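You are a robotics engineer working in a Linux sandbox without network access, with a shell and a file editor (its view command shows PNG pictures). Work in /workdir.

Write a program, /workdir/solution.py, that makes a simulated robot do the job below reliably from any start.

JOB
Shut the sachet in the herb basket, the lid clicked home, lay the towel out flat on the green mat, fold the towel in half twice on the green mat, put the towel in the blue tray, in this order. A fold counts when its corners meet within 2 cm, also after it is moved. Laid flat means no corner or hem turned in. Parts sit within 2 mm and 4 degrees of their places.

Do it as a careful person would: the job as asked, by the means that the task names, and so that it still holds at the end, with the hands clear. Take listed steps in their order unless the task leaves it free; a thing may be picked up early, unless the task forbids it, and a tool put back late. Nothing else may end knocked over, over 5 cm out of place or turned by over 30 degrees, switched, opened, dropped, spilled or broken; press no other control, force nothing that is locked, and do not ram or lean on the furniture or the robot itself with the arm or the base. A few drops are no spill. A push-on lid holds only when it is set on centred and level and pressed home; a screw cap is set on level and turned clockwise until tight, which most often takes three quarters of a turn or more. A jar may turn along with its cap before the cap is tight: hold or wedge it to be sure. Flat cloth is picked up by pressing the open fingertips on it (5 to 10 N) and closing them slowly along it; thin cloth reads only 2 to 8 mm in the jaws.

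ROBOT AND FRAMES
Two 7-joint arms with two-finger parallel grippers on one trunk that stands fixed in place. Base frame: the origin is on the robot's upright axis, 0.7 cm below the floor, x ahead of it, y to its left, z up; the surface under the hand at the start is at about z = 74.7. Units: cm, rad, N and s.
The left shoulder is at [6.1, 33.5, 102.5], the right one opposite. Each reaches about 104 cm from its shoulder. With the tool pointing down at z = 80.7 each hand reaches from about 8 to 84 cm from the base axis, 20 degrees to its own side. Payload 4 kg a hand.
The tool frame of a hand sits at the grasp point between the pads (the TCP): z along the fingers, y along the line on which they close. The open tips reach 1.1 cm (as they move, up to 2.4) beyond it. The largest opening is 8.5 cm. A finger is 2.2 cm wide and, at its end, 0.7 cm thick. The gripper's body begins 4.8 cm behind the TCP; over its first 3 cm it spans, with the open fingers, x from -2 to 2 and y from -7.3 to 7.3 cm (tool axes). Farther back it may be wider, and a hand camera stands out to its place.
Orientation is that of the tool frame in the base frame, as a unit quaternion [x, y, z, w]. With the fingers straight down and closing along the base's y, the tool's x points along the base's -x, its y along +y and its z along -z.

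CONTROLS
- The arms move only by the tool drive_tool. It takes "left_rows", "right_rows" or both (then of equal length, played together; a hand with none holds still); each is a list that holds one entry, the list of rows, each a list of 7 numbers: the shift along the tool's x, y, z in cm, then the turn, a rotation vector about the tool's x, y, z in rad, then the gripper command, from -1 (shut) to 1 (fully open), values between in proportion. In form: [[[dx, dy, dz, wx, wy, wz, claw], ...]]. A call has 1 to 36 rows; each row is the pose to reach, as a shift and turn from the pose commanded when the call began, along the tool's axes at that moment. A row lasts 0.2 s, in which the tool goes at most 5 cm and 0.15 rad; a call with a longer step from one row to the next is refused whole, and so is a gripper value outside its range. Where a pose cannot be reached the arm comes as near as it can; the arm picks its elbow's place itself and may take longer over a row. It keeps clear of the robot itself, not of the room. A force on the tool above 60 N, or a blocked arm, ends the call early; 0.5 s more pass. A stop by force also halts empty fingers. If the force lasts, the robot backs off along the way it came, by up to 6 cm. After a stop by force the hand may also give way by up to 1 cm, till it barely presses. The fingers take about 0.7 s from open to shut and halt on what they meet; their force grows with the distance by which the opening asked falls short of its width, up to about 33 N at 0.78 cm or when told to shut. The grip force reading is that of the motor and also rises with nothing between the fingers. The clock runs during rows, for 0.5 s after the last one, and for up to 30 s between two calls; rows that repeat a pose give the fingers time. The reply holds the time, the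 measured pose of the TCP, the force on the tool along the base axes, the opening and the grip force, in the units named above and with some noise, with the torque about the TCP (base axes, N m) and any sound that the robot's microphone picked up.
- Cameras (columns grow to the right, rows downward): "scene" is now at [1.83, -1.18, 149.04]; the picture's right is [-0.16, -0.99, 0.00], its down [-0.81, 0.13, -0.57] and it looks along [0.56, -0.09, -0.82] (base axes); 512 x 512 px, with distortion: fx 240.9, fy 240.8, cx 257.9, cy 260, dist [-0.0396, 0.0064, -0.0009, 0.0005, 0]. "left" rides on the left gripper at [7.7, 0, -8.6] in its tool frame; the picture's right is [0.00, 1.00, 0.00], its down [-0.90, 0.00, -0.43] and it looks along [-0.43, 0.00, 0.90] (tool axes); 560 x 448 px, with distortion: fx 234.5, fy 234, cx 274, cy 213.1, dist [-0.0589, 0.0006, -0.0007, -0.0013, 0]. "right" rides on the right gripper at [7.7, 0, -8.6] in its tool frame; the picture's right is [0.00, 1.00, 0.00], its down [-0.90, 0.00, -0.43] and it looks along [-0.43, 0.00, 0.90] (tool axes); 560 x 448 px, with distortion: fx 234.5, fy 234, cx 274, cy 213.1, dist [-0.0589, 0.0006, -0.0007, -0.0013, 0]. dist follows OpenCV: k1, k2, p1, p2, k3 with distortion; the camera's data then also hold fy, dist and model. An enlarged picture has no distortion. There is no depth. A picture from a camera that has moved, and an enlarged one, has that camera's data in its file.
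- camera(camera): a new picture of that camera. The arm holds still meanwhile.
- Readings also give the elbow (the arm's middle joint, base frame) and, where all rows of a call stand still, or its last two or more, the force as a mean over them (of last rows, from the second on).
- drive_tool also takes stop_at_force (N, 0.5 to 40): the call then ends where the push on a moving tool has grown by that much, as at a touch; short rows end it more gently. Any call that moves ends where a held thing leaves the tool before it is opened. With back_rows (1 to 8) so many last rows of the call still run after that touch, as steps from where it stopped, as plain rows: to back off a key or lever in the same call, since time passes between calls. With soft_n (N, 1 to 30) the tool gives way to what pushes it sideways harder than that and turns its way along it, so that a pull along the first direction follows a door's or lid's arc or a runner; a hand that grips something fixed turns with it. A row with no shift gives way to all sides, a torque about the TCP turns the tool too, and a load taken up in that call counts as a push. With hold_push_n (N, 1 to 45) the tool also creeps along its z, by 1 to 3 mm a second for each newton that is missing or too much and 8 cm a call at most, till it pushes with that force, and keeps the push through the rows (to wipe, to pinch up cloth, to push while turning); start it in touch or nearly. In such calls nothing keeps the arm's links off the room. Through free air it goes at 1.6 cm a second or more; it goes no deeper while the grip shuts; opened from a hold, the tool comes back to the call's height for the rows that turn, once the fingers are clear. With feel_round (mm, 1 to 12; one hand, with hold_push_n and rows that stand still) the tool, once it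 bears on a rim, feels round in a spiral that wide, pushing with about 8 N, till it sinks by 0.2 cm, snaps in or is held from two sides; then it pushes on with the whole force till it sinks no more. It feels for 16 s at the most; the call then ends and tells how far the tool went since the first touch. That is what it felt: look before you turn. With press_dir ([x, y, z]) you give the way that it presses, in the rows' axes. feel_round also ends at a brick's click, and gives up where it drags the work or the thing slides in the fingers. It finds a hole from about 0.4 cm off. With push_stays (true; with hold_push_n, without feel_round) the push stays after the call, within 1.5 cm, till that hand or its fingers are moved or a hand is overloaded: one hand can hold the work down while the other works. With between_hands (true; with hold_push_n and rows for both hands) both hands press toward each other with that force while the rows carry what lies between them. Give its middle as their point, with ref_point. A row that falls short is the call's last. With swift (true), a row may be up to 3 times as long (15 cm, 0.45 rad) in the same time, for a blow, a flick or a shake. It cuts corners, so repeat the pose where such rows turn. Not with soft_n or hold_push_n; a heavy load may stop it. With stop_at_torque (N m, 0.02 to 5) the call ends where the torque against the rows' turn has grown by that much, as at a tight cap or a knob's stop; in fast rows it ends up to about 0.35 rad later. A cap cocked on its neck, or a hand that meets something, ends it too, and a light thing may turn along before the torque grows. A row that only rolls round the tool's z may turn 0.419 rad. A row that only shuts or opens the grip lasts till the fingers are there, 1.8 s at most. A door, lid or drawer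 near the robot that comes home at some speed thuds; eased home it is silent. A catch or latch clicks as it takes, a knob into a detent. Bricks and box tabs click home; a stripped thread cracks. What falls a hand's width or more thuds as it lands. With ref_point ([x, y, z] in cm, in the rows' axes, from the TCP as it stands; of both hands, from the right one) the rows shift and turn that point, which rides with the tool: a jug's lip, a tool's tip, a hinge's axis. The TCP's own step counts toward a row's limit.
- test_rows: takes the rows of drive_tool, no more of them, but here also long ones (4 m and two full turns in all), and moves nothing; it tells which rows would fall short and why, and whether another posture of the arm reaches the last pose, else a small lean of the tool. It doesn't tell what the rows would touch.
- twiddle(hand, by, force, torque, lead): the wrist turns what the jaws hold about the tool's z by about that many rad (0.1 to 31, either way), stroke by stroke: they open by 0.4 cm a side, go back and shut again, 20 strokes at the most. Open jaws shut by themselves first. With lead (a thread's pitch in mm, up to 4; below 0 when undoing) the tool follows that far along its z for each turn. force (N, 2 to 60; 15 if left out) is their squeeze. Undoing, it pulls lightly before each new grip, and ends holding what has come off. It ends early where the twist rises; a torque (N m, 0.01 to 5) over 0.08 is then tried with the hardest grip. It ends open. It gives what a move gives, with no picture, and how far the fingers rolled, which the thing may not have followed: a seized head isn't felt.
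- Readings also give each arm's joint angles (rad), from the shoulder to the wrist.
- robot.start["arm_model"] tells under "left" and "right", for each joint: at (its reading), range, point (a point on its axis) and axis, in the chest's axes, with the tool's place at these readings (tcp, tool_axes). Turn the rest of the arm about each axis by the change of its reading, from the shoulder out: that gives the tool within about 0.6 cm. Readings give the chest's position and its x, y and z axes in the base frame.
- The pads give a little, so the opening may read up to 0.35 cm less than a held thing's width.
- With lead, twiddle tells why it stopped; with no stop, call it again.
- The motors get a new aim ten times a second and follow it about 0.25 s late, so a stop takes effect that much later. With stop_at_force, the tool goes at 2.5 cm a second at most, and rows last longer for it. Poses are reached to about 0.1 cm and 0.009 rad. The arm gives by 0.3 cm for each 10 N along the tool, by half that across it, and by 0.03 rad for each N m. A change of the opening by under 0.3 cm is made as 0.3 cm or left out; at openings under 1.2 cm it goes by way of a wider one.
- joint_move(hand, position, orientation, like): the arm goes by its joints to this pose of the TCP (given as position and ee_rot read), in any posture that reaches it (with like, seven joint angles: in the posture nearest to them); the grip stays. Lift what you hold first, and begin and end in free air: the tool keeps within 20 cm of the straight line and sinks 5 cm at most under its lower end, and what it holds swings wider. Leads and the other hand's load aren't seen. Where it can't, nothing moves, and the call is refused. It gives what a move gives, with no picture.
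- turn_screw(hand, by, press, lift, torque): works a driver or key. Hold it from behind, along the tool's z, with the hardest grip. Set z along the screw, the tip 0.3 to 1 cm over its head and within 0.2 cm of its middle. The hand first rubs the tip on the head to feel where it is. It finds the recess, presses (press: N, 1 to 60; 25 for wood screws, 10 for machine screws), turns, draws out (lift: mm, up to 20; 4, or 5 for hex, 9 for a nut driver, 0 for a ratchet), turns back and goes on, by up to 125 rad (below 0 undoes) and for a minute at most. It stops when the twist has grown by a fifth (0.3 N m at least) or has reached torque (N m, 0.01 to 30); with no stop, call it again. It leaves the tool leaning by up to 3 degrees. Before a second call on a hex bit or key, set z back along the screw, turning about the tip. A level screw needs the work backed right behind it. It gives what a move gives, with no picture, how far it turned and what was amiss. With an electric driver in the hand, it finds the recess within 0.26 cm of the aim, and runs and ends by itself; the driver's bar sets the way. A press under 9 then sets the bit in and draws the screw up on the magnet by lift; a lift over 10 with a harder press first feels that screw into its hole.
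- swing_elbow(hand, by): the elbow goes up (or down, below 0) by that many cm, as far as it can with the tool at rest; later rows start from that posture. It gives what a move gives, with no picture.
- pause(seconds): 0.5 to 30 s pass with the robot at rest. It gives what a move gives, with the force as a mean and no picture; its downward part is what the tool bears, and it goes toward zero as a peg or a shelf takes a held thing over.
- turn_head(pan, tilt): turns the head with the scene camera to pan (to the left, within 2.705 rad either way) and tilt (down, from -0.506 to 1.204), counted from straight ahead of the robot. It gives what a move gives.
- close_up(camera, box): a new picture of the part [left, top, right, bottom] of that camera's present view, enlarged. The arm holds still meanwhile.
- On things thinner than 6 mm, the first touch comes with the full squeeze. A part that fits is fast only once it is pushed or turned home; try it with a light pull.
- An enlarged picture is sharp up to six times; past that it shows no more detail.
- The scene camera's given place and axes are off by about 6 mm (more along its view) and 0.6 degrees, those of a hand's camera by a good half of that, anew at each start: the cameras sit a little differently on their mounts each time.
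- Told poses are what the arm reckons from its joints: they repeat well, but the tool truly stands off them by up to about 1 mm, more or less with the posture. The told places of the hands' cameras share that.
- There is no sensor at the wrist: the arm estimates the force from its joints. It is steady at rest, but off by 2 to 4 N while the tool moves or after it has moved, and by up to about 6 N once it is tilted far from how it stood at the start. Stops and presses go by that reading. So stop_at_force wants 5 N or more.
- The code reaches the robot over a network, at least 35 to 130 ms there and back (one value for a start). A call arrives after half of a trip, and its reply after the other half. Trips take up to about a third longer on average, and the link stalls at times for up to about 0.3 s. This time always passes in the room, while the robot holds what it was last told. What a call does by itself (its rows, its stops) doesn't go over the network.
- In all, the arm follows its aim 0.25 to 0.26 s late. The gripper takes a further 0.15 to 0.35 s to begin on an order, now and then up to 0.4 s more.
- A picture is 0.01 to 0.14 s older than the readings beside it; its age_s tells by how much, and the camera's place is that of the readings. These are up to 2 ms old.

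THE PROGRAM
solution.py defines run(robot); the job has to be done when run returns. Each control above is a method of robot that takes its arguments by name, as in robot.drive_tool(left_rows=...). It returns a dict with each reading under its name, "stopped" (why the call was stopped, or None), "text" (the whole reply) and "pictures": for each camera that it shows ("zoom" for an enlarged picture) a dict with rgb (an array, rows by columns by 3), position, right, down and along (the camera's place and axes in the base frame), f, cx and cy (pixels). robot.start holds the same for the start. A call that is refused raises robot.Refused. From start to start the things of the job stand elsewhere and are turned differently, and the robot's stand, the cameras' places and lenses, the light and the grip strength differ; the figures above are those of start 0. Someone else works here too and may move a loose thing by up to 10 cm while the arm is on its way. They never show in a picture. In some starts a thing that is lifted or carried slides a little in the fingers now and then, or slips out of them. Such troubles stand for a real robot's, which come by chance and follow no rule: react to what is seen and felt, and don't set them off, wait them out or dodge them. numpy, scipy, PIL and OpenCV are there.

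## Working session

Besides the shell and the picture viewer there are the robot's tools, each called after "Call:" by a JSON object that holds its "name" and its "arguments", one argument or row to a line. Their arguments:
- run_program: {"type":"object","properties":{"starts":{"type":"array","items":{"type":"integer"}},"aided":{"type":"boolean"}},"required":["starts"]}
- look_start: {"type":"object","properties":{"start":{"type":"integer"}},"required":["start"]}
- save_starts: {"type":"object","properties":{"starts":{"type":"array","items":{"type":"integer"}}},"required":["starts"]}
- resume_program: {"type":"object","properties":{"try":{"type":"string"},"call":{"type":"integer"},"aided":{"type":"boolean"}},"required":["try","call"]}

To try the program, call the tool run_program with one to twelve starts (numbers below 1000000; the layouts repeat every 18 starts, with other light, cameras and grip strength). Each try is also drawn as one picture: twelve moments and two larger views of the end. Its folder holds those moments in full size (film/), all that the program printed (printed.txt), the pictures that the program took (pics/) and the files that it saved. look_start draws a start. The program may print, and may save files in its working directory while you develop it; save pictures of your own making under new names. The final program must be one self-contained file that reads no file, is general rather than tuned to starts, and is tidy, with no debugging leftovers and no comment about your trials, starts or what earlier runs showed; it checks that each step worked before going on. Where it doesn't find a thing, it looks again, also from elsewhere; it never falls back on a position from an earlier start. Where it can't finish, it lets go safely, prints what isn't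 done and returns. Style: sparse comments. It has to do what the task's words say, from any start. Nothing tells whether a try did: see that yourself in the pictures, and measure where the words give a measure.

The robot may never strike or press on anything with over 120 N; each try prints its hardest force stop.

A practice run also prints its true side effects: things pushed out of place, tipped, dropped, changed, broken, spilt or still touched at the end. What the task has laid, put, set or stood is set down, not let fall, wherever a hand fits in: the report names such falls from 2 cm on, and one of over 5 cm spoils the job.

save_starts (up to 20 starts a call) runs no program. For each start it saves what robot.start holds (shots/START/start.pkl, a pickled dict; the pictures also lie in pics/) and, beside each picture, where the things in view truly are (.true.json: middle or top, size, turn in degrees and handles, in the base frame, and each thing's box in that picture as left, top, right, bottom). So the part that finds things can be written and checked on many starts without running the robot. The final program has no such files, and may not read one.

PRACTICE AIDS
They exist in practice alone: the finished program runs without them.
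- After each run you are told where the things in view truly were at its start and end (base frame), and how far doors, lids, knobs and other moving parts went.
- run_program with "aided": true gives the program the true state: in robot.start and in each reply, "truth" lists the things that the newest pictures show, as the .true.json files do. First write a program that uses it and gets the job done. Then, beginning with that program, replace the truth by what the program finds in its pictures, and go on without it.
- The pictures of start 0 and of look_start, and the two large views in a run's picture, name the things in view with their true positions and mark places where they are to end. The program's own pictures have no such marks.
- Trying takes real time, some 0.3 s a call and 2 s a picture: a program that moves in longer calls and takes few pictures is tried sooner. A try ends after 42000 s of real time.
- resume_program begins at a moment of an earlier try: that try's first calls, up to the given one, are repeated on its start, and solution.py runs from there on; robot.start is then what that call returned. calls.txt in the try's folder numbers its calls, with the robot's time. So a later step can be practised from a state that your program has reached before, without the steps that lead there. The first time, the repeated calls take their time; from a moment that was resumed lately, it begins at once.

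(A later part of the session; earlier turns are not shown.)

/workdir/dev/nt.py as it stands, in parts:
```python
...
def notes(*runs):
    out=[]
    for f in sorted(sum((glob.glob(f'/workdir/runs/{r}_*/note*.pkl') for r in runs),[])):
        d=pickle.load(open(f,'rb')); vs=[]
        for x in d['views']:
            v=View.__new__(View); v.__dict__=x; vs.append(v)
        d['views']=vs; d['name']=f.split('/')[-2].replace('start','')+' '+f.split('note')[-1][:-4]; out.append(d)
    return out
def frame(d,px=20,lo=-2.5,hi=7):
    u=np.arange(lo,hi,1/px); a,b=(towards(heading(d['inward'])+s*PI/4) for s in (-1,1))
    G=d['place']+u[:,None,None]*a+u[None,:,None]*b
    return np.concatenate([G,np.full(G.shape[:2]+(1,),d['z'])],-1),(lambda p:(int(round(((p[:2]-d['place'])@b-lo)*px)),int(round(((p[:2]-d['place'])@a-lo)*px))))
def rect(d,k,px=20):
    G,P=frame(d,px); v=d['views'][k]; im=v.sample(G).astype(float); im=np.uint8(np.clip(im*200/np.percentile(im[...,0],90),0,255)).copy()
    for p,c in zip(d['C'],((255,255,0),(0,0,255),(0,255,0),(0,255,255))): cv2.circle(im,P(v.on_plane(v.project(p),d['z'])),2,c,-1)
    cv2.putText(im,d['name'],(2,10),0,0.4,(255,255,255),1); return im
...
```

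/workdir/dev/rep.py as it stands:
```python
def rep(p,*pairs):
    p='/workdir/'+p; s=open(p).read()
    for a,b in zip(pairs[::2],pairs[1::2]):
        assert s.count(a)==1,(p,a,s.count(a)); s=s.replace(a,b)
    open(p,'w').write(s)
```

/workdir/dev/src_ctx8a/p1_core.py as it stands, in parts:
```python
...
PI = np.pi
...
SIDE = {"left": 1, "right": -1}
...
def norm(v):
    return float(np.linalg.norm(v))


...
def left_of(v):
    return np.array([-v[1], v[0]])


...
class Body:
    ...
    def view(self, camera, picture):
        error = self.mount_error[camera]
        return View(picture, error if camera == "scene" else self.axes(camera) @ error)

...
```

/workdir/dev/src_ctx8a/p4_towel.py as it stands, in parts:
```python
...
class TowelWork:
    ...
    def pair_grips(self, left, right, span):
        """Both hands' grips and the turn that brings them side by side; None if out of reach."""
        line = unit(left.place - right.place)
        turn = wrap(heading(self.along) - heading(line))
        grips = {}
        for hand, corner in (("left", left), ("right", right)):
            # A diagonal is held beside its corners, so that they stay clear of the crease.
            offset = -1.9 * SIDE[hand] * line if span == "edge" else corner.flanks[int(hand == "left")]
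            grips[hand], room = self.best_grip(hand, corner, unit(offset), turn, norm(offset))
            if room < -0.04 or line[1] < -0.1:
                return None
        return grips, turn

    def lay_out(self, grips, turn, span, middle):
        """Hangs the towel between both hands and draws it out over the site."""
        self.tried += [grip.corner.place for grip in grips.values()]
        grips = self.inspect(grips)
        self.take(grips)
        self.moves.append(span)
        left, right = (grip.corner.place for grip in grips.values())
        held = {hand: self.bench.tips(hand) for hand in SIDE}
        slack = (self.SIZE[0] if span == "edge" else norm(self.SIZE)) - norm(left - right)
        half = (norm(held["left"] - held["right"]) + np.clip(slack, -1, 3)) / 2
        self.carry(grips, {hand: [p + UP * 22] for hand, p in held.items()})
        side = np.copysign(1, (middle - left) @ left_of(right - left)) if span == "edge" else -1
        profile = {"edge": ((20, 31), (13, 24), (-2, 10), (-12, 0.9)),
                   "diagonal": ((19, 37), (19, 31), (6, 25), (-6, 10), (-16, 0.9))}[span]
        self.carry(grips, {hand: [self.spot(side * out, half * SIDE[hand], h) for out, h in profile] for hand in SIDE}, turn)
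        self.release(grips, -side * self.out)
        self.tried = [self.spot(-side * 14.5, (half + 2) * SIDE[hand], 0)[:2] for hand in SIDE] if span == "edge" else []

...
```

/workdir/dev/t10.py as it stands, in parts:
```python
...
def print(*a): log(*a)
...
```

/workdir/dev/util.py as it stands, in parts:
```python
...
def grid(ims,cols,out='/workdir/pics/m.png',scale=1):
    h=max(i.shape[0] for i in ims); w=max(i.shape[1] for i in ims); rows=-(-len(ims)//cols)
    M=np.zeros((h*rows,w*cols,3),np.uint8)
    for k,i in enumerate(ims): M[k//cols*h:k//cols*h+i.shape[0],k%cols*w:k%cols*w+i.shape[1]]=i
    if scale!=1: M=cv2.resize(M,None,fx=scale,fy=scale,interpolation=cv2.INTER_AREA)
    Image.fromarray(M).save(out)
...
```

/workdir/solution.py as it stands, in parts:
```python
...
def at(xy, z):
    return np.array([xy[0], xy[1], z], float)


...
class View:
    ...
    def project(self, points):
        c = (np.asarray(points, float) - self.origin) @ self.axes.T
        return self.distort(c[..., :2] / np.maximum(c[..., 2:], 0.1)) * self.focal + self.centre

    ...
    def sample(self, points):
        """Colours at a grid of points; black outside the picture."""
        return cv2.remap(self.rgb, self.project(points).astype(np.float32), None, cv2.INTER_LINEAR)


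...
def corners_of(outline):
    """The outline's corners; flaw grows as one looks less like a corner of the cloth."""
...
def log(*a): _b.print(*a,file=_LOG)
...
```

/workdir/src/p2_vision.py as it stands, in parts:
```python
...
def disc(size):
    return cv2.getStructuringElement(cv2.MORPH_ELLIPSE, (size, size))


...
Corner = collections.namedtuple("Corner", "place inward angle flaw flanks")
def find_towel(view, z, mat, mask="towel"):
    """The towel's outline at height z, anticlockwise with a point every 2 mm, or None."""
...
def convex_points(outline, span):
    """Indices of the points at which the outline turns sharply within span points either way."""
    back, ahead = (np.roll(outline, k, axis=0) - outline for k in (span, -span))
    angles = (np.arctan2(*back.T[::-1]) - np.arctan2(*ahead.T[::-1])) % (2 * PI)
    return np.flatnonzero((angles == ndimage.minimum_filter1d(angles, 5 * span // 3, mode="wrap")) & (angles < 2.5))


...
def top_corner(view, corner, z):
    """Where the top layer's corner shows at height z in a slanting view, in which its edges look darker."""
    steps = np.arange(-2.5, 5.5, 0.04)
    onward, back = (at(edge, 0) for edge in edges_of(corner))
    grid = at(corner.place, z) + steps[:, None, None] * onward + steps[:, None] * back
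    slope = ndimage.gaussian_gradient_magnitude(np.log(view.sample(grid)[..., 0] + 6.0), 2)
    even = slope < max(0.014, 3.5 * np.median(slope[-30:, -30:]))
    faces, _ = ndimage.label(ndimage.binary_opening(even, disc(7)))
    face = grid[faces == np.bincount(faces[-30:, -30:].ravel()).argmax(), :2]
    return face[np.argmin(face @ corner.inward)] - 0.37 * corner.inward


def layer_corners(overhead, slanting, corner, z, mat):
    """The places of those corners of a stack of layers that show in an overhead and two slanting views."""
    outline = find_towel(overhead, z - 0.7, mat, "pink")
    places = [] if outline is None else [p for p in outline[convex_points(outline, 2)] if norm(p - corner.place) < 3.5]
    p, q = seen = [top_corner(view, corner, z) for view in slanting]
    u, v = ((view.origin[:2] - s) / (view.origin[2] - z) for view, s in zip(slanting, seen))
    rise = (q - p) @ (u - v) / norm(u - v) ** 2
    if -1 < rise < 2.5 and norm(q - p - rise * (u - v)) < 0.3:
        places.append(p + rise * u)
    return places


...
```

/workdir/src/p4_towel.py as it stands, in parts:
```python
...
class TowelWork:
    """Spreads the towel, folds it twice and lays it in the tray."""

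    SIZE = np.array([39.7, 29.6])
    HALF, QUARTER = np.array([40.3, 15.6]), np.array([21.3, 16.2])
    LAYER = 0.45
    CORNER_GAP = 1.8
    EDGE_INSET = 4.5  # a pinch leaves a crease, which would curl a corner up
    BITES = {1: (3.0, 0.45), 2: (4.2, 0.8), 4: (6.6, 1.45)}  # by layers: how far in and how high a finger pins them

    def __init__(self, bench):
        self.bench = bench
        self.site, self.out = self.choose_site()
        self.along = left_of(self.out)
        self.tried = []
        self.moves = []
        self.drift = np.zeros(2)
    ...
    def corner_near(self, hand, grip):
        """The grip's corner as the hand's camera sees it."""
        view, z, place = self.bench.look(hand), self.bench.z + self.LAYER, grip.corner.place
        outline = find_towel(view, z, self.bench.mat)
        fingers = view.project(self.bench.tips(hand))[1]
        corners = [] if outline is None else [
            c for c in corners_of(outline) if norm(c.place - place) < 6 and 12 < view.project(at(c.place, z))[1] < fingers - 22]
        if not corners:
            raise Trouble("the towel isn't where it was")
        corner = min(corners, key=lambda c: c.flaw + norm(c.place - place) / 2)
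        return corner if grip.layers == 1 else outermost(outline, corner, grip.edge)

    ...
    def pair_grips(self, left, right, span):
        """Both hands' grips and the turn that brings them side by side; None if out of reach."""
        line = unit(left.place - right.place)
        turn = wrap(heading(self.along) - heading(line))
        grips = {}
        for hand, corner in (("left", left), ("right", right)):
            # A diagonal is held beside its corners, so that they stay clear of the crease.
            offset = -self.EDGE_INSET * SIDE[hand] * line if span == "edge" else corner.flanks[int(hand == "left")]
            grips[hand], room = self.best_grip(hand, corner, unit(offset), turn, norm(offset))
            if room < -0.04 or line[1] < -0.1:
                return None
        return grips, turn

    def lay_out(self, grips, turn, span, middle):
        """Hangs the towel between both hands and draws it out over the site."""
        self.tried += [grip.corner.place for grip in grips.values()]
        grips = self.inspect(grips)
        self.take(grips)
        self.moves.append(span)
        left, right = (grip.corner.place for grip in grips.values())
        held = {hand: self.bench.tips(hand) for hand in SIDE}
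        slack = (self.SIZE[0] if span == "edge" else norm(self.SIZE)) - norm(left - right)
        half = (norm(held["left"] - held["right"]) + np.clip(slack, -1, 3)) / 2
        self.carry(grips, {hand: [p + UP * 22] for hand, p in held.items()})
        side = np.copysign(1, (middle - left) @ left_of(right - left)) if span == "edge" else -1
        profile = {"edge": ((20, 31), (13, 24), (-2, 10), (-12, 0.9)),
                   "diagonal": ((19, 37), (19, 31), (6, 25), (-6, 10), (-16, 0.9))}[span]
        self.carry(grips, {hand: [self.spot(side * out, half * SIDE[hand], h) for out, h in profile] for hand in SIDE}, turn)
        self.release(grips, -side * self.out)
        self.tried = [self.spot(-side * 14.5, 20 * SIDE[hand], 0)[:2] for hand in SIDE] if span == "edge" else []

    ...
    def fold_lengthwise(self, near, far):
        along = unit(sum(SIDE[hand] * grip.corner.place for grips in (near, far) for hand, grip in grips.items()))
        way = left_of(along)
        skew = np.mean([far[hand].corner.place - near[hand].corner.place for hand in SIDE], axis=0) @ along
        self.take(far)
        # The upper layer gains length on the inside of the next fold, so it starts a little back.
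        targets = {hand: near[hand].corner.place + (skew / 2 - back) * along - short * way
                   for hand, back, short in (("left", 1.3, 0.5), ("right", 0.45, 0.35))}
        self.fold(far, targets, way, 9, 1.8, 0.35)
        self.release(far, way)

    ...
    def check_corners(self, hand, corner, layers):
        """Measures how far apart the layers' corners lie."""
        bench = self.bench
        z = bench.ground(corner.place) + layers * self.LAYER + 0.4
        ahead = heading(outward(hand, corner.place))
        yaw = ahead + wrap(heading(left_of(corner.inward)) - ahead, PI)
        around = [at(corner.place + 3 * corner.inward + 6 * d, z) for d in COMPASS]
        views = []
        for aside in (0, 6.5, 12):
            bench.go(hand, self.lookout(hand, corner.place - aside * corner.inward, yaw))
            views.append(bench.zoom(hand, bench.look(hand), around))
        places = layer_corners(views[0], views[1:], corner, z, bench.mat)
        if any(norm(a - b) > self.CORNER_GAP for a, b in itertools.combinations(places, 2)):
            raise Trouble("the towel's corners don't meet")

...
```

```bash
cd /workdir; for d in runs/073_*; do echo "== $d opens: $(grep -c '>> open' $d/log.txt) $(grep -h '>> inset' $d/log.txt)"; grep -hE "^>> (F1|F2|T|G)" $d/log.txt | sed 's/>> //; s/ top.*//' | uniq | tr '\n' ' '; echo; done
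```

```text
== runs/073_start84 opens: 8 >> inset 4.2
F1 (-0.3 1.6 1.9)(-0.0 0.5 0.5) Gl2 2.1/1.7/2.5 Gr2 0.3/0.5/0.7 F2 (0.0 0.4 0.5)(0.0 0.4 1.2)(0.6 -0.4 2.5) max 0.9 Gr4 0.7/0.8/2.5 T (0.0 1.4 0.1)(-0.2 1.3 0.7)(-0.2 0.7 2.2) max 1.4 Gr4 0.6/1.4/2.3 
== runs/073_start87 opens: 9 >> inset 5.5
F1 (-1.1 2.0 0.9)(-0.6 0.2 1.4) Gl2 2.3/2.3/2.5 Gr2 0.4/0.6/1.5 F2 (-0.7 0.3 0.6)(-0.2 0.1 1.2)(0.5 -0.0 2.3) max 1.2 Gr4 1.1/1.1/2.0 T (-0.3 1.3 0.2)(-0.5 1.1 0.9)(0.5 0.8 1.7) max 1.3 Gr4 0.0/1.3/2.0 
== runs/073_start88 opens: 5 >> inset 5.5
F1 (-1.5 2.0 1.1)(-0.3 0.6 0.8) Gl2 2.5/2.5/2.7 Gr2 0.1/0.7/1.1 F2 (-0.3 0.6 0.7)(-0.5 -0.1 1.5)(1.0 -0.6 2.3) max 1.9 Gr4 1.6/1.6/2.5 T (0.0 1.6 0.0)(-0.8 1.3 1.0)(0.3 1.2 2.0) max 1.6 Gr4 1.3/1.6/2.3 
== runs/073_start89 opens: 5 >> inset 4.2
F1 (-0.2 1.8 0.9)(-0.3 0.2 0.5) Gl2 2.0/1.8/2.1 Gr2 0.1/0.4/0.6 F2 (-0.2 0.1 0.6)(-0.4 -0.2 1.2)(-0.1 -0.4 2.1) max 0.5 Gr4 0.5/0.5/2.0 T (0.3 1.4 0.4)(-0.0 1.3 0.9)(-0.4 0.7 2.0) max 1.4 Gr4 1.2/1.4/2.2 
== runs/073_start90 opens: 13 >> inset 4.2
F1 (-1.1 2.2 1.5)(6.6 -8.5 1.8) F1 (-0.9 1.4 1.2)(0.9 0.3 2.6) Gl2 1.9/1.6/2.0 Gr2 1.5/1.0/2.8 F2 (-0.1 0.2 0.8)(0.4 0.6 1.2)(1.2 -0.3 2.1) max 1.4 Gr4 1.3/1.3/2.7 T (0.1 1.2 0.1)(0.5 1.2 0.7)(0.6 0.7 2.0) max 1.3 Gr4 0.8/1.3/2.2 
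== runs/073_start91 opens: 7 >> inset 4.2
F1 (-1.5 1.7 1.0)(0.2 -0.3 2.3) Gl2 2.2/2.2/2.5 Gr2 0.0/0.4/2.3 F2 (-0.4 -0.3 0.8)(-0.0 0.3 1.1)(0.9 -1.0 1.9) max 1.6 Gr4 1.5/1.4/2.5 T (-0.2 1.1 0.3)(0.2 1.2 0.8)(1.0 -0.0 2.1) max 1.7 Gr4 1.6/1.7/2.5 
== runs/073_start92 opens: 13 >> inset 4.2
F1 (-1.0 1.8 1.1)(-0.6 0.4 0.6) Gl2 2.3/2.1/2.4 Gr2 0.2/0.7/0.9 F2 (-0.6 0.4 0.6)(-0.3 -1.1 1.3)(0.5 -3.9 2.4) max 4.4 F1 (-1.0 1.4 1.1)(-0.4 0.4 1.2) Gl2 1.8/1.7/2.0 Gr2 0.2/0.6/1.3 F2 (-0.5 0.3 0.5)(-0.4 0.5 1.1)(0.2 -0.2 2.3) max 1.0 Gr4 1.0/0.9/2.8 T (-0.0 1.5 0.0)(-0.2 1.3 0.8)(-0.1 1.0 1.9) max 1.5 Gr4 0.7/1.5/2.1 
== runs/073_start93 opens: 6 >> inset 5.5
F1 (-1.1 1.5 1.5)(-0.8 -0.1 0.6) Gl2 2.1/1.9/2.4 Gr2 0.1/0.8/1.0 F2 (-0.8 -0.2 0.5)(-0.7 -0.2 1.3)(0.3 -0.8 2.4) max 1.3 Gr4 1.1/1.1/2.3 T (-1.0 0.5 0.3)(-1.3 0.6 0.8)(-0.2 0.0 1.9) max 1.5 Gr4 1.1/1.5/1.9 
== runs/073_start94 opens: 16 >> inset 5.5
F1 (-1.9 1.8 1.1)(-0.7 0.1 0.7) F1 (-0.3 2.4 0.1)(-0.4 0.5 0.7) Gl2 2.4/2.4/2.4 Gr2 0.1/0.6/0.9 F2 (-0.3 0.6 0.5)(-0.5 -0.2 1.3)(-0.7 -0.5 2.1) max 1.1 Gr4 1.1/1.1/2.6 T (0.4 1.7 -0.1)(-0.5 1.4 1.1)(-0.5 1.2 1.9) max 1.7 Gr4 1.2/1.7/2.3 
== runs/073_start95 opens: 10 >> inset 4.2
F1 (-0.4 1.8 1.4)(0.8 0.3 2.5) Gl2 1.9/1.8/2.3 Gr2 0.0/0.9/2.7 F2 (0.0 0.4 0.7)(0.0 -0.8 1.3)(-0.4 -2.6 1.8) max 3.0 Gr4 2.8/2.8/3.3 T (0.0 0.1 0.6)(0.5 -0.7 1.5)(1.3 -2.4 1.9) max 2.8 Gr4 2.9/2.8/3.3 T (0.1 0.2 0.6)(0.5 -0.7 1.5)(1.3 -2.4 1.9) max 2.8 F1 (0.7 1.6 0.3)(-0.1 0.0 1.4) Gl2 1.5/1.8/1.8 Gr2 0.3/0.1/1.4 F2 (-0.4 -0.1 0.9)(0.9 0.3 1.2)(-0.2 -1.2 1.5) max 1.9 Gr4 1.8/1.7/2.1 T (-0.4 1.0 0.4)(0.7 0.5 1.2)(-0.3 0.3 1.5) max 1.3 Gr4 0.9/1.3/1.6 
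== runs/073_start96 opens: 12 >> inset 4.2
F1 (0.1 2.1 1.0)(-0.1 0.2 1.8) Gl2 2.2/2.1/2.3 Gr2 0.5/0.2/1.8 F2 (-0.4 0.2 0.7)(0.3 0.6 1.1)(0.1 0.1 2.0) max 0.8 Gr4 0.7/0.7/1.7 T (-0.2 1.3 0.1)(0.1 1.2 0.8)(-0.6 0.7 2.0) max 1.3 Gr4 0.9/1.3/2.2 
== runs/073_start97 opens: 5 >> inset 4.2
F1 (-0.6 1.7 1.7)(-0.4 -0.3 0.8) Gl2 2.0/1.8/2.5 Gr2 0.5/0.5/0.9 F2 (-0.5 -0.2 0.5)(-0.6 -0.2 1.3)(0.5 -1.9 2.2) max 2.0 Gr4 1.6/1.8/2.9 T (-0.2 0.9 0.4)(-0.6 1.0 0.9)(-0.3 -0.6 2.2) max 1.6 Gr4 1.6/1.6/2.3 
```

```bash
cd /workdir && PYTHONPATH=dev python3 - <<'E'
from rep import rep
rep('src/p4_towel.py',
'''    EDGE_INSET = 4.5  # a pinch leaves a crease, which would curl a corner up
''','',
'-self.EDGE_INSET * SIDE[hand] * line','-1.9 * SIDE[hand] * line',
'20 * SIDE[hand], 0)[:2]','(half + 2) * SIDE[hand], 0)[:2]',
'("right", 0.45, 0.35)','("right", 0.45, 0.05)')
E
cat > dev/gap3.py <<'E'
from nt import *
N=notes(*sys.argv[1:]); E={2:[],4:[]}; ims=[]
for d in N:
    c=Corner(d['place'],d['inward'],PI/2,0,None); z=d['z']+0.4*(d['name'][:3]=='072'); V=d['views']
    P=layer_corners(V[0],V[1:],c,z,d['mat']); C=d['C'][:,:2]
    g=max([0]+[norm(a-b) for a in P for b in P]); t=max(norm(a-b) for a in C for b in C)
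    o=find_towel(V[0],z-0.7,d['mat'],'pink'); n=len([p for p in o[convex_points(o, 2)] if norm(p - c.place) < 3.5])
    M=np.array([c.inward,left_of(c.inward)]).T
    if len(P)==n: print(d['name'],'no top',g,t); continue
    e=min((p-k for p in P[:-1] for k in C),key=norm)
    E[len(C)].append([*(P[-1]-C[0])@M,*e@M])
    if g>1.6 or t>1.8: print(d['name'],len(C),'%.2f %.2f'%(g,t),(P[-1]-C[0])@M,e@M)
for k,v in E.items(): print(k,len(v),np.mean(v,0),np.std(v,0))
E
cd dev; python3 gap3.py 072 073
```

```text
072_100 2 4 0.67 2.24 [-0.07  0.03] [-0.14  0.02]
072_100 4 4 1.62 1.21 [-0.05  0.09] [-0.1   0.12]
072_101 2 4 1.70 1.77 [-0.13 -0.01] [-0.04 -0.01]
072_102 1 4 1.89 1.70 [ 0.01 -0.22] [-0.08 -0.05]
072_102 2 4 2.09 1.90 [ 0.04 -0.19] [-0.12 -0.08]
072_108 2 4 2.28 2.01 [0.03 0.05] [-0.09  0.25]
072_111 4 no top 0 1.4866068747318568
072_81 4 4 1.94 2.14 [-0.18 -0.  ] [ 0.   -0.01]
073_84 1 2 2.13 1.68 [0.24 0.4 ] [ 0.   -0.01]
073_87 1 2 2.33 2.30 [ 0.02 -0.06] [ 0.12 -0.2 ]
073_87 4 no top 0 1.299999999999996
073_88 1 2 2.50 2.48 [ 0.06 -0.  ] [ 0.04 -0.17]
073_88 3 4 1.64 1.60 [-0.02 -0.18] [ 0.15 -0.04]
073_89 1 2 2.05 1.84 [ 0.03 -0.02] [ 0.07 -0.07]
073_90 1 2 1.93 1.64 [-0.05  0.03] [ 0.06 -0.17]
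073_91 1 2 2.17 2.25 [-0.12  0.1 ] [ 0.07 -0.15]
073_91 2 no top 0 0.3605551275463967
073_91 4 4 1.63 1.66 [-0.14 -0.05] [-0.11 -0.17]
073_92 1 2 2.29 2.08 [-0.09 -0.01] [-0.   -0.14]
073_92 3 2 1.76 1.70 [ 0.05 -0.3 ] [ 0.08 -0.19]
073_93 1 no top 2.1163545559796737 1.8601075237738283
073_94 1 2 2.41 2.44 [-0.15 -0.06] [ 0.09 -0.1 ]
073_95 1 2 1.94 1.80 [0.05 0.17] [ 0.11 -0.01]
073_95 2 no top 0 0.8944271909999206
073_95 3 4 2.84 2.83 [0.06 0.27] [0.04 0.14]
073_95 4 4 2.95 2.84 [0.02 0.27] [-0.    0.02]
073_95 7 4 1.79 1.70 [-0.01  0.26] [ 0.04 -0.08]
073_96 1 2 2.16 2.10 [-0.05 -0.11] [-0.13 -0.12]
073_97 1 2 2.02 1.79 [0.21 0.32] [-0.03 -0.23]
073_97 3 4 1.61 1.77 [-0.05 -0.31] [-0.04 -0.01]
2 25 [-0.01 -0.06  0.04 -0.06] [0.12 0.19 0.08 0.16]
4 72 [-0.05 -0.03 -0.03 -0.02] [0.11 0.15 0.08 0.1 ]
```

```bash
cd /workdir && grep -n "EDGE_INSET\|CORNER_GAP\|0.45, 0.05" src/p4_towel.py; cd dev; python3 - <<'E'
from nt import *
N=[d for d in notes('072','073') if d['name'] in ('072_111 4','073_87 4','073_91 2','073_93 1','073_95 2','073_84 1')]; ims=[]
for d in N:
    c=Corner(d['place'],d['inward'],PI/2,0,None); z=d['z']; V=d['views'][1:]
    p,q=seen=[top_corner(v,c,z) for v in V]
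    u, v = ((view.origin[:2] - s) / (view.origin[2] - z) for view, s in zip(V, seen))
    rise = (q - p) @ (u - v) / norm(u - v) ** 2; print(d['name'],rise,norm(q - p - rise * (u - v)),u,v,d['C'][0,2]-z)
    for k,s in ((1,p),(2,q)):
        im=rect(d,k,28); cv2.circle(im,frame(d,28)[1](s),5,(255,0,0),1); ims.append(im)
grid(ims,6)
E
```

```text
12:    CORNER_GAP = 1.8
304:                   for hand, back, short in (("left", 1.3, 0.5), ("right", 0.45, 0.05))}
327:        if any(norm(a - b) > self.CORNER_GAP for a, b in itertools.combinations(places, 2)):
072_111 4 0.496455157298378 0.05861555665513257 [ 0.49 -0.17] [ 0.7  -0.26] 0.3833432403213095
073_84 1 -0.09920824858262423 0.02463362584155117 [-0.19  0.4 ] [-0.36  0.66] 0.8833432341667589
073_87 4 6.4400107207147945 0.4596478306158851 [-0.5   0.07] [-1.01  0.2 ] -0.1766519552935364
073_91 2 1.078173663712197 0.5863628836079758 [-0.38 -0.08] [-0.65 -0.17] 1.2933432396152824
073_93 1 0.3142732555841559 0.41647438093283123 [-0.22  0.41] [-0.43  0.7 ] 0.5333384261780054
073_95 2 0.7329800156500709 0.7677573741615594 [-0.27 -0.35] [-0.53 -0.51] 1.5133239907561062
```

View /workdir/pics/m.png

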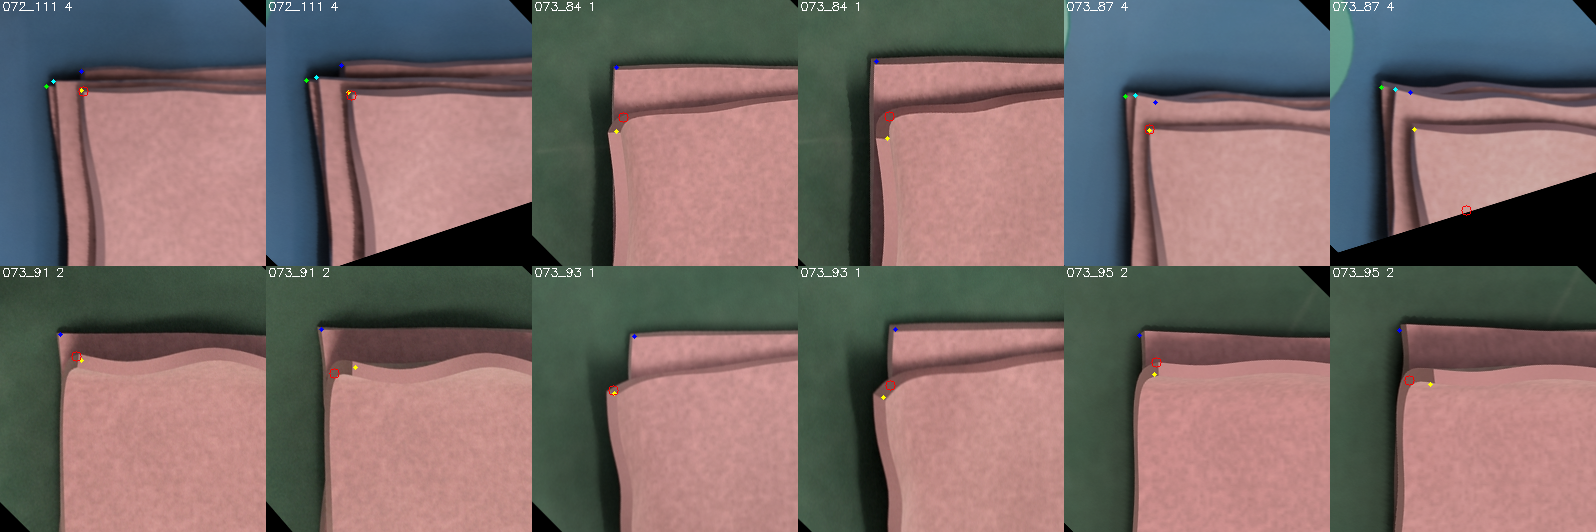

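```bash
cd /workdir && grep -B6 "out of reach; trying" runs/072_*/log.txt | cut -c1-260; PYTHONPATH=dev python3 - <<'E'
from rep import rep
rep('src/p2_vision.py',
'''    slope = ndimage.gaussian_gradient_magnitude(np.log(view.sample(grid)[..., 0] + 6.0), 2)
    even = slope < max(0.014, 3.5 * np.median(slope[-30:, -30:]))
    faces, _ = ndimage.label(ndimage.binary_opening(even, disc(7)))
    face = grid[faces == np.bincount(faces[-30:, -30:].ravel()).argmax(), :2]
''','''    red, inner = view.sample(grid)[..., 0], np.s_[-45:, -45:]
    slope = ndimage.gaussian_gradient_magnitude(np.log(red + 6.0), 2)
    even = (red > 0) & (slope < max(0.014, 3.5 * np.median(slope[inner])))
    faces, _ = ndimage.label(ndimage.binary_opening(even, disc(7)))
    face = grid[faces == np.bincount(faces[inner][even[inner]], minlength=1).argmax(), :2]
''',
'''    if -1 < rise < 2.5 and norm(q - p - rise * (u - v)) < 0.3:
        places.append(p + rise * u)
''','''    if -1 < rise < 2.5 and norm(q - p - rise * (u - v)) < 0.8:
        places.append((p + q + rise * (u + v)) / 2)
''')
rep('src/p4_towel.py',
'for aside in (0, 6.5, 12):','for aside in (0, 6, 11):',
'    CORNER_GAP = 1.8\n','    CORNER_GAPS = {2: 2.0, 4: 1.8}  # by layers: the widest gap allowed, less where some corners are hidden\n',
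'self.CORNER_GAP for','self.CORNER_GAPS[layers] for')
E
cd dev; python3 gap3.py 072 073 | grep -v "^073.* 2 [12]"; cd ..; cat src/p*.py > solution.py; python3 dev/lint.py; awk 'length>125' solution.py; wc -l solution.py
```

```text
runs/072_start109/log.txt-#80 t=144.2 | L [50.25, 15.08, 76.64] F[-1.3, 0.6, 3.1] o=1.36 g=0.7
runs/072_start109/log.txt-#81 t=146.6 | L [50.37, 15.03, 76.75] F[0.77, 0.11, 2.97] o=0.36 g=28.5
runs/072_start109/log.txt-#82 t=149.8 | L [49.6, 21.81, 101.14] F[-0.8, 1.2, 0.0] o=0.28 g=28.7
runs/072_start109/log.txt-#83 t=155.8 | L [51.55, 2.62, 126.24] F[0.9, 0.6, -0.9] o=0.28 g=28.8 left hand out of reach, approached as far as the arm can: row 27 (row 27: joint 6 at its end (1 is at the shoulder); short by 1.3 cm and 0.122 rad)
runs/072_start109/log.txt-#84 t=156.6 | L [51.52, 2.51, 126.45] F[1.0, 0.6, -0.3] o=0.28 g=29.3 left hand out of reach, approached as far as the arm can: row 1 (row 1: joint 6 at its end (1 is at the shoulder); short by 0.5 cm and 0.035 rad)
runs/072_start109/log.txt-#85 t=157.8 | L [51.68, 4.44, 124.61] F[0.8, 0.8, -1.3] o=0.24 g=28.8 left hand out of reach, approached as far as the arm can: row 2 (row 2: joint 6 at its end (1 is at the shoulder); short by 2.5 cm and 0.105 rad)
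runs/072_start109/log.txt:a move ended early: out of reach; trying again
072_100 2 4 0.67 2.24 [-0.07  0.02] [-0.14  0.02]
072_100 4 4 1.62 1.21 [-0.05  0.11] [-0.1   0.12]
072_101 2 4 1.71 1.77 [-0.13 -0.  ] [-0.04 -0.01]
072_102 1 4 1.89 1.70 [ 0.01 -0.22] [-0.08 -0.05]
072_102 2 4 2.10 1.90 [ 0.04 -0.21] [-0.12 -0.08]
072_108 2 4 2.28 2.01 [0.03 0.05] [-0.09  0.25]
072_81 4 4 1.94 2.14 [-0.18  0.01] [ 0.   -0.01]
073_88 3 4 1.62 1.60 [-0.02 -0.15] [ 0.15 -0.04]
073_91 4 4 1.63 1.66 [-0.14  0.02] [-0.11 -0.17]
073_95 3 4 2.76 2.83 [-0.01  0.22] [0.04 0.14]
073_95 4 4 2.94 2.84 [0.02 0.26] [-0.    0.02]
073_95 7 4 1.79 1.70 [-0.01  0.32] [ 0.04 -0.08]
073_97 3 4 1.61 1.77 [-0.05 -0.3 ] [-0.04 -0.01]
073_97 4 4 1.60 1.65 [ 0.05 -0.04] [0.06 0.04]
2 28 [-0.01 -0.06  0.04 -0.05] [0.11 0.22 0.08 0.16]
4 74 [-0.05 -0.03 -0.03 -0.01] [0.1  0.15 0.08 0.1 ]
            c for c in corners_of(outline) if norm(c.place - place) < 6 and 12 < view.project(at(c.place, z))[1] < fingers - 22]
1247 solution.py
```

```bash
cd /workdir && PYTHONPATH=dev python3 - <<'E'
from rep import rep
rep('src/p4_towel.py',
'''        corners = [] if outline is None else [
            c for c in corners_of(outline) if norm(c.place - place) < 6 and 12 < view.project(at(c.place, z))[1] < fingers - 22]
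''','''        corners = [c for c in ([] if outline is None else corners_of(outline))
                   if norm(c.place - place) < 6 and 12 < view.project(at(c.place, z))[1] < fingers - 22]
''')
E
cat src/p*.py > solution.py; cp solution.py dev/final_v3.py; python3 dev/lint.py; awk 'length>125' solution.py; sed -n 103,250p src/p3_basket.py
```

```text
class BasketWork:
    """The right hand puts the sachet into the basket and presses the lid on."""

    HAND = "right"
    GRIPS = {"sachet": (2.2, 3.15), "lid": (1.45, 1.6)}  # the fingertips' height over the foot, the width held

    def __init__(self, bench):
        self.bench = bench
        self.floor = bench.z + TRAY_FLOOR
        self.places = {}
        self.yaw, self.lean = 0.0, np.zeros(2)
        self.view = self.put_back = None

    def over(self, xy, height, opening):
        return tips_at(at(xy, self.floor + height), self.yaw, self.lean, opening)

    def overviews(self):
        bench, hand = self.bench, self.HAND
        bench.park()
        view = bench.find_bench()
        yield bench.zoom("scene", view, [at(p, bench.z + 2) for p in bench.tray_outline(7)])
        for turn in (0, 1.2, -1.2):
            yaw = heading(outward(hand, bench.tray)) + turn
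            bench.go(hand, reaching(hand, at(bench.tray, bench.z + 28), yaw, opening=WIDE))
            yield bench.look(hand)

    def survey(self, *names):
        for view in self.overviews():
            for name in set(names) - set(self.places):
                foot = find_part(view, name, self.floor, self.bench.tray, 32, 0.5)
                if foot is not None:
                    self.places[name] = foot
            if set(names) <= set(self.places):
                break
        else:
            raise Trouble("not found: " + ", ".join(set(names) - set(self.places)))
        middle = np.mean(list(self.places.values()), axis=0)[:2]
        ahead = heading(outward(self.HAND, middle))
        self.yaw = ahead + np.clip(wrap(heading(middle - self.bench.tray) - ahead), -1.8, 1.8)
        self.lean = least_lean(self.HAND, [p + UP * h for p in self.places.values() for h in (1, 10)], self.yaw)

    def inspect(self, name, height=9.0, opening=WIDE):
        """Looks down on a part from close by, following it if it has been moved."""
        aim = self.places.pop(name)
        for _ in range(3):
            self.bench.go(self.HAND, over_view(self.over(aim, height, opening), aim))
            self.view = self.bench.look(self.HAND)
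            foot = find_part(self.view, name, self.floor, aim, 14, 0.2, any_height=True)
            if foot is None:
                break
            if norm(foot[:2] - aim[:2]) < 1.6:
                self.places[name] = foot
                return foot
            aim = foot
        raise Trouble(f"the {name} isn't where it was")

    def locate(self, name):
        if name in self.places:
            with contextlib.suppress(Trouble):
                return self.inspect(name)
        self.survey(name)
        return self.inspect(name)

    def take(self, name):
        bench, hand = self.bench, self.HAND
        height, width = self.GRIPS[name]
        foot = self.locate(name)
        level = bench.ground(foot) - self.floor
        if name == "lid" and foot[2] > self.floor + 2.5:
            level = LID_SEAT + 0.5
        grasp = moved(self.over(foot, level + height, width), opening=width + 2.2)
        bench.go(hand, moved(grasp, UP * 5), moved(grasp, UP * 2))
        if bench.go(hand, grasp, step=0.5, stop_at_force=10) and bench.position(hand)[2] > grasp[2] + 0.5:
            raise Trouble(f"the fingers met something on their way to the {name}")
        self.put_back = grasp
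        bench.grip(0, hand)
        if abs(bench.opening(hand) - width) > 0.6:
            raise Trouble(f"the {name} isn't in the fingers")
        bench.go(hand, self.over(foot, height + max(BASKET_HEIGHT + 0.4, level + 1.5), 0), step=2.5)

    def bring_over_basket(self, name):
        height = self.GRIPS[name][0] + BASKET_HEIGHT
        basket = self.inspect("basket", height + 0.6, 0)
        self.bench.go(self.HAND, self.over(basket - 4.5 * at(towards(self.yaw), 0), height + 1.2, 0),
                      self.over(basket, height + 1.2, 0), step=2.5)
        return basket

    def sachet_is_in(self):
        basket = self.locate("basket")
        u, v = self.view.project([at(basket[:2] + p, self.floor + 3.6) for p in COMPASS]).astype(int).T
        return colours(self.view.rgb)["olive"][v, u].mean() > 0.6

    def insert_sachet(self):
        bench, hand = self.bench, self.HAND
        if self.sachet_is_in():
            return
        self.take("sachet")
        low = self.over(self.bring_over_basket("sachet"), BASKET_HEIGHT + 0.05, 0)
        if bench.go(hand, low, step=0.4, stop_at_force=7) and bench.position(hand)[2] > low[2] + 1.2:
            raise Trouble("the sachet didn't go into the basket")
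        self.let_go(5.0)
        if not self.sachet_is_in():
            raise Trouble("the sachet isn't in the basket")

    def shut_lid(self):
        bench, hand = self.bench, self.HAND
        if "basket" not in self.places:
            self.locate("basket")
        self.take("lid")
        home = self.over(self.bring_over_basket("lid"), LID_SEAT + self.GRIPS["lid"][0], 0)
        bench.go(hand, moved(home, -UP * 0.8), step=0.25, stop_at_force=7)
        presses = [{"hold_push_n": 22}, {"hold_push_n": 35, "feel_round": 4}, {"hold_push_n": 45}]
        on_rim = bench.position(hand)[2] > home[2] + 0.45
        for press in presses[int(on_rim):]:
            if bench.heard("snap", "click") or bench.opening(hand) < 1:
                break
            bench.drive({hand: [bench.pose(hand)] * 8}, press_dir=(-bench.axes(hand)[2]).tolist(), **press)
        if not bench.heard("snap", "click"):
            raise Trouble("the lid didn't click")
        bench.basket = self.places["basket"]
        with contextlib.suppress(Trouble):
            self.let_go(4.0)

    def let_go(self, opening):
        bench, hand = self.bench, self.HAND
        self.put_back = None
        bench.grip(opening, hand)
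        bench.go(hand, self.over(bench.tips(hand), 9, opening))

    def recover(self):
        """Lifts the hand and sets a held part back where it stood."""
        bench, hand = self.bench, self.HAND
        bench.go(hand, moved(bench.pose(hand), UP * max(0.0, self.floor + 8 - bench.tips(hand)[2])))
        if self.put_back is not None and bench.asked[hand] == 0 and bench.opening(hand) > 1.0:
            place = moved(self.put_back, opening=0)
            bench.go(hand, moved(place, UP * (bench.position(hand)[2] - place[2])))
            bench.go(hand, place, step=0.5, stop_at_force=7)
            self.let_go(bench.opening(hand) + 2)

    def run(self):
        with contextlib.suppress(Trouble):
            self.survey("sachet", "basket", "lid")
        persist(self.insert_sachet, self.recover, 6)
        persist(self.shut_lid, self.recover, 6)
```

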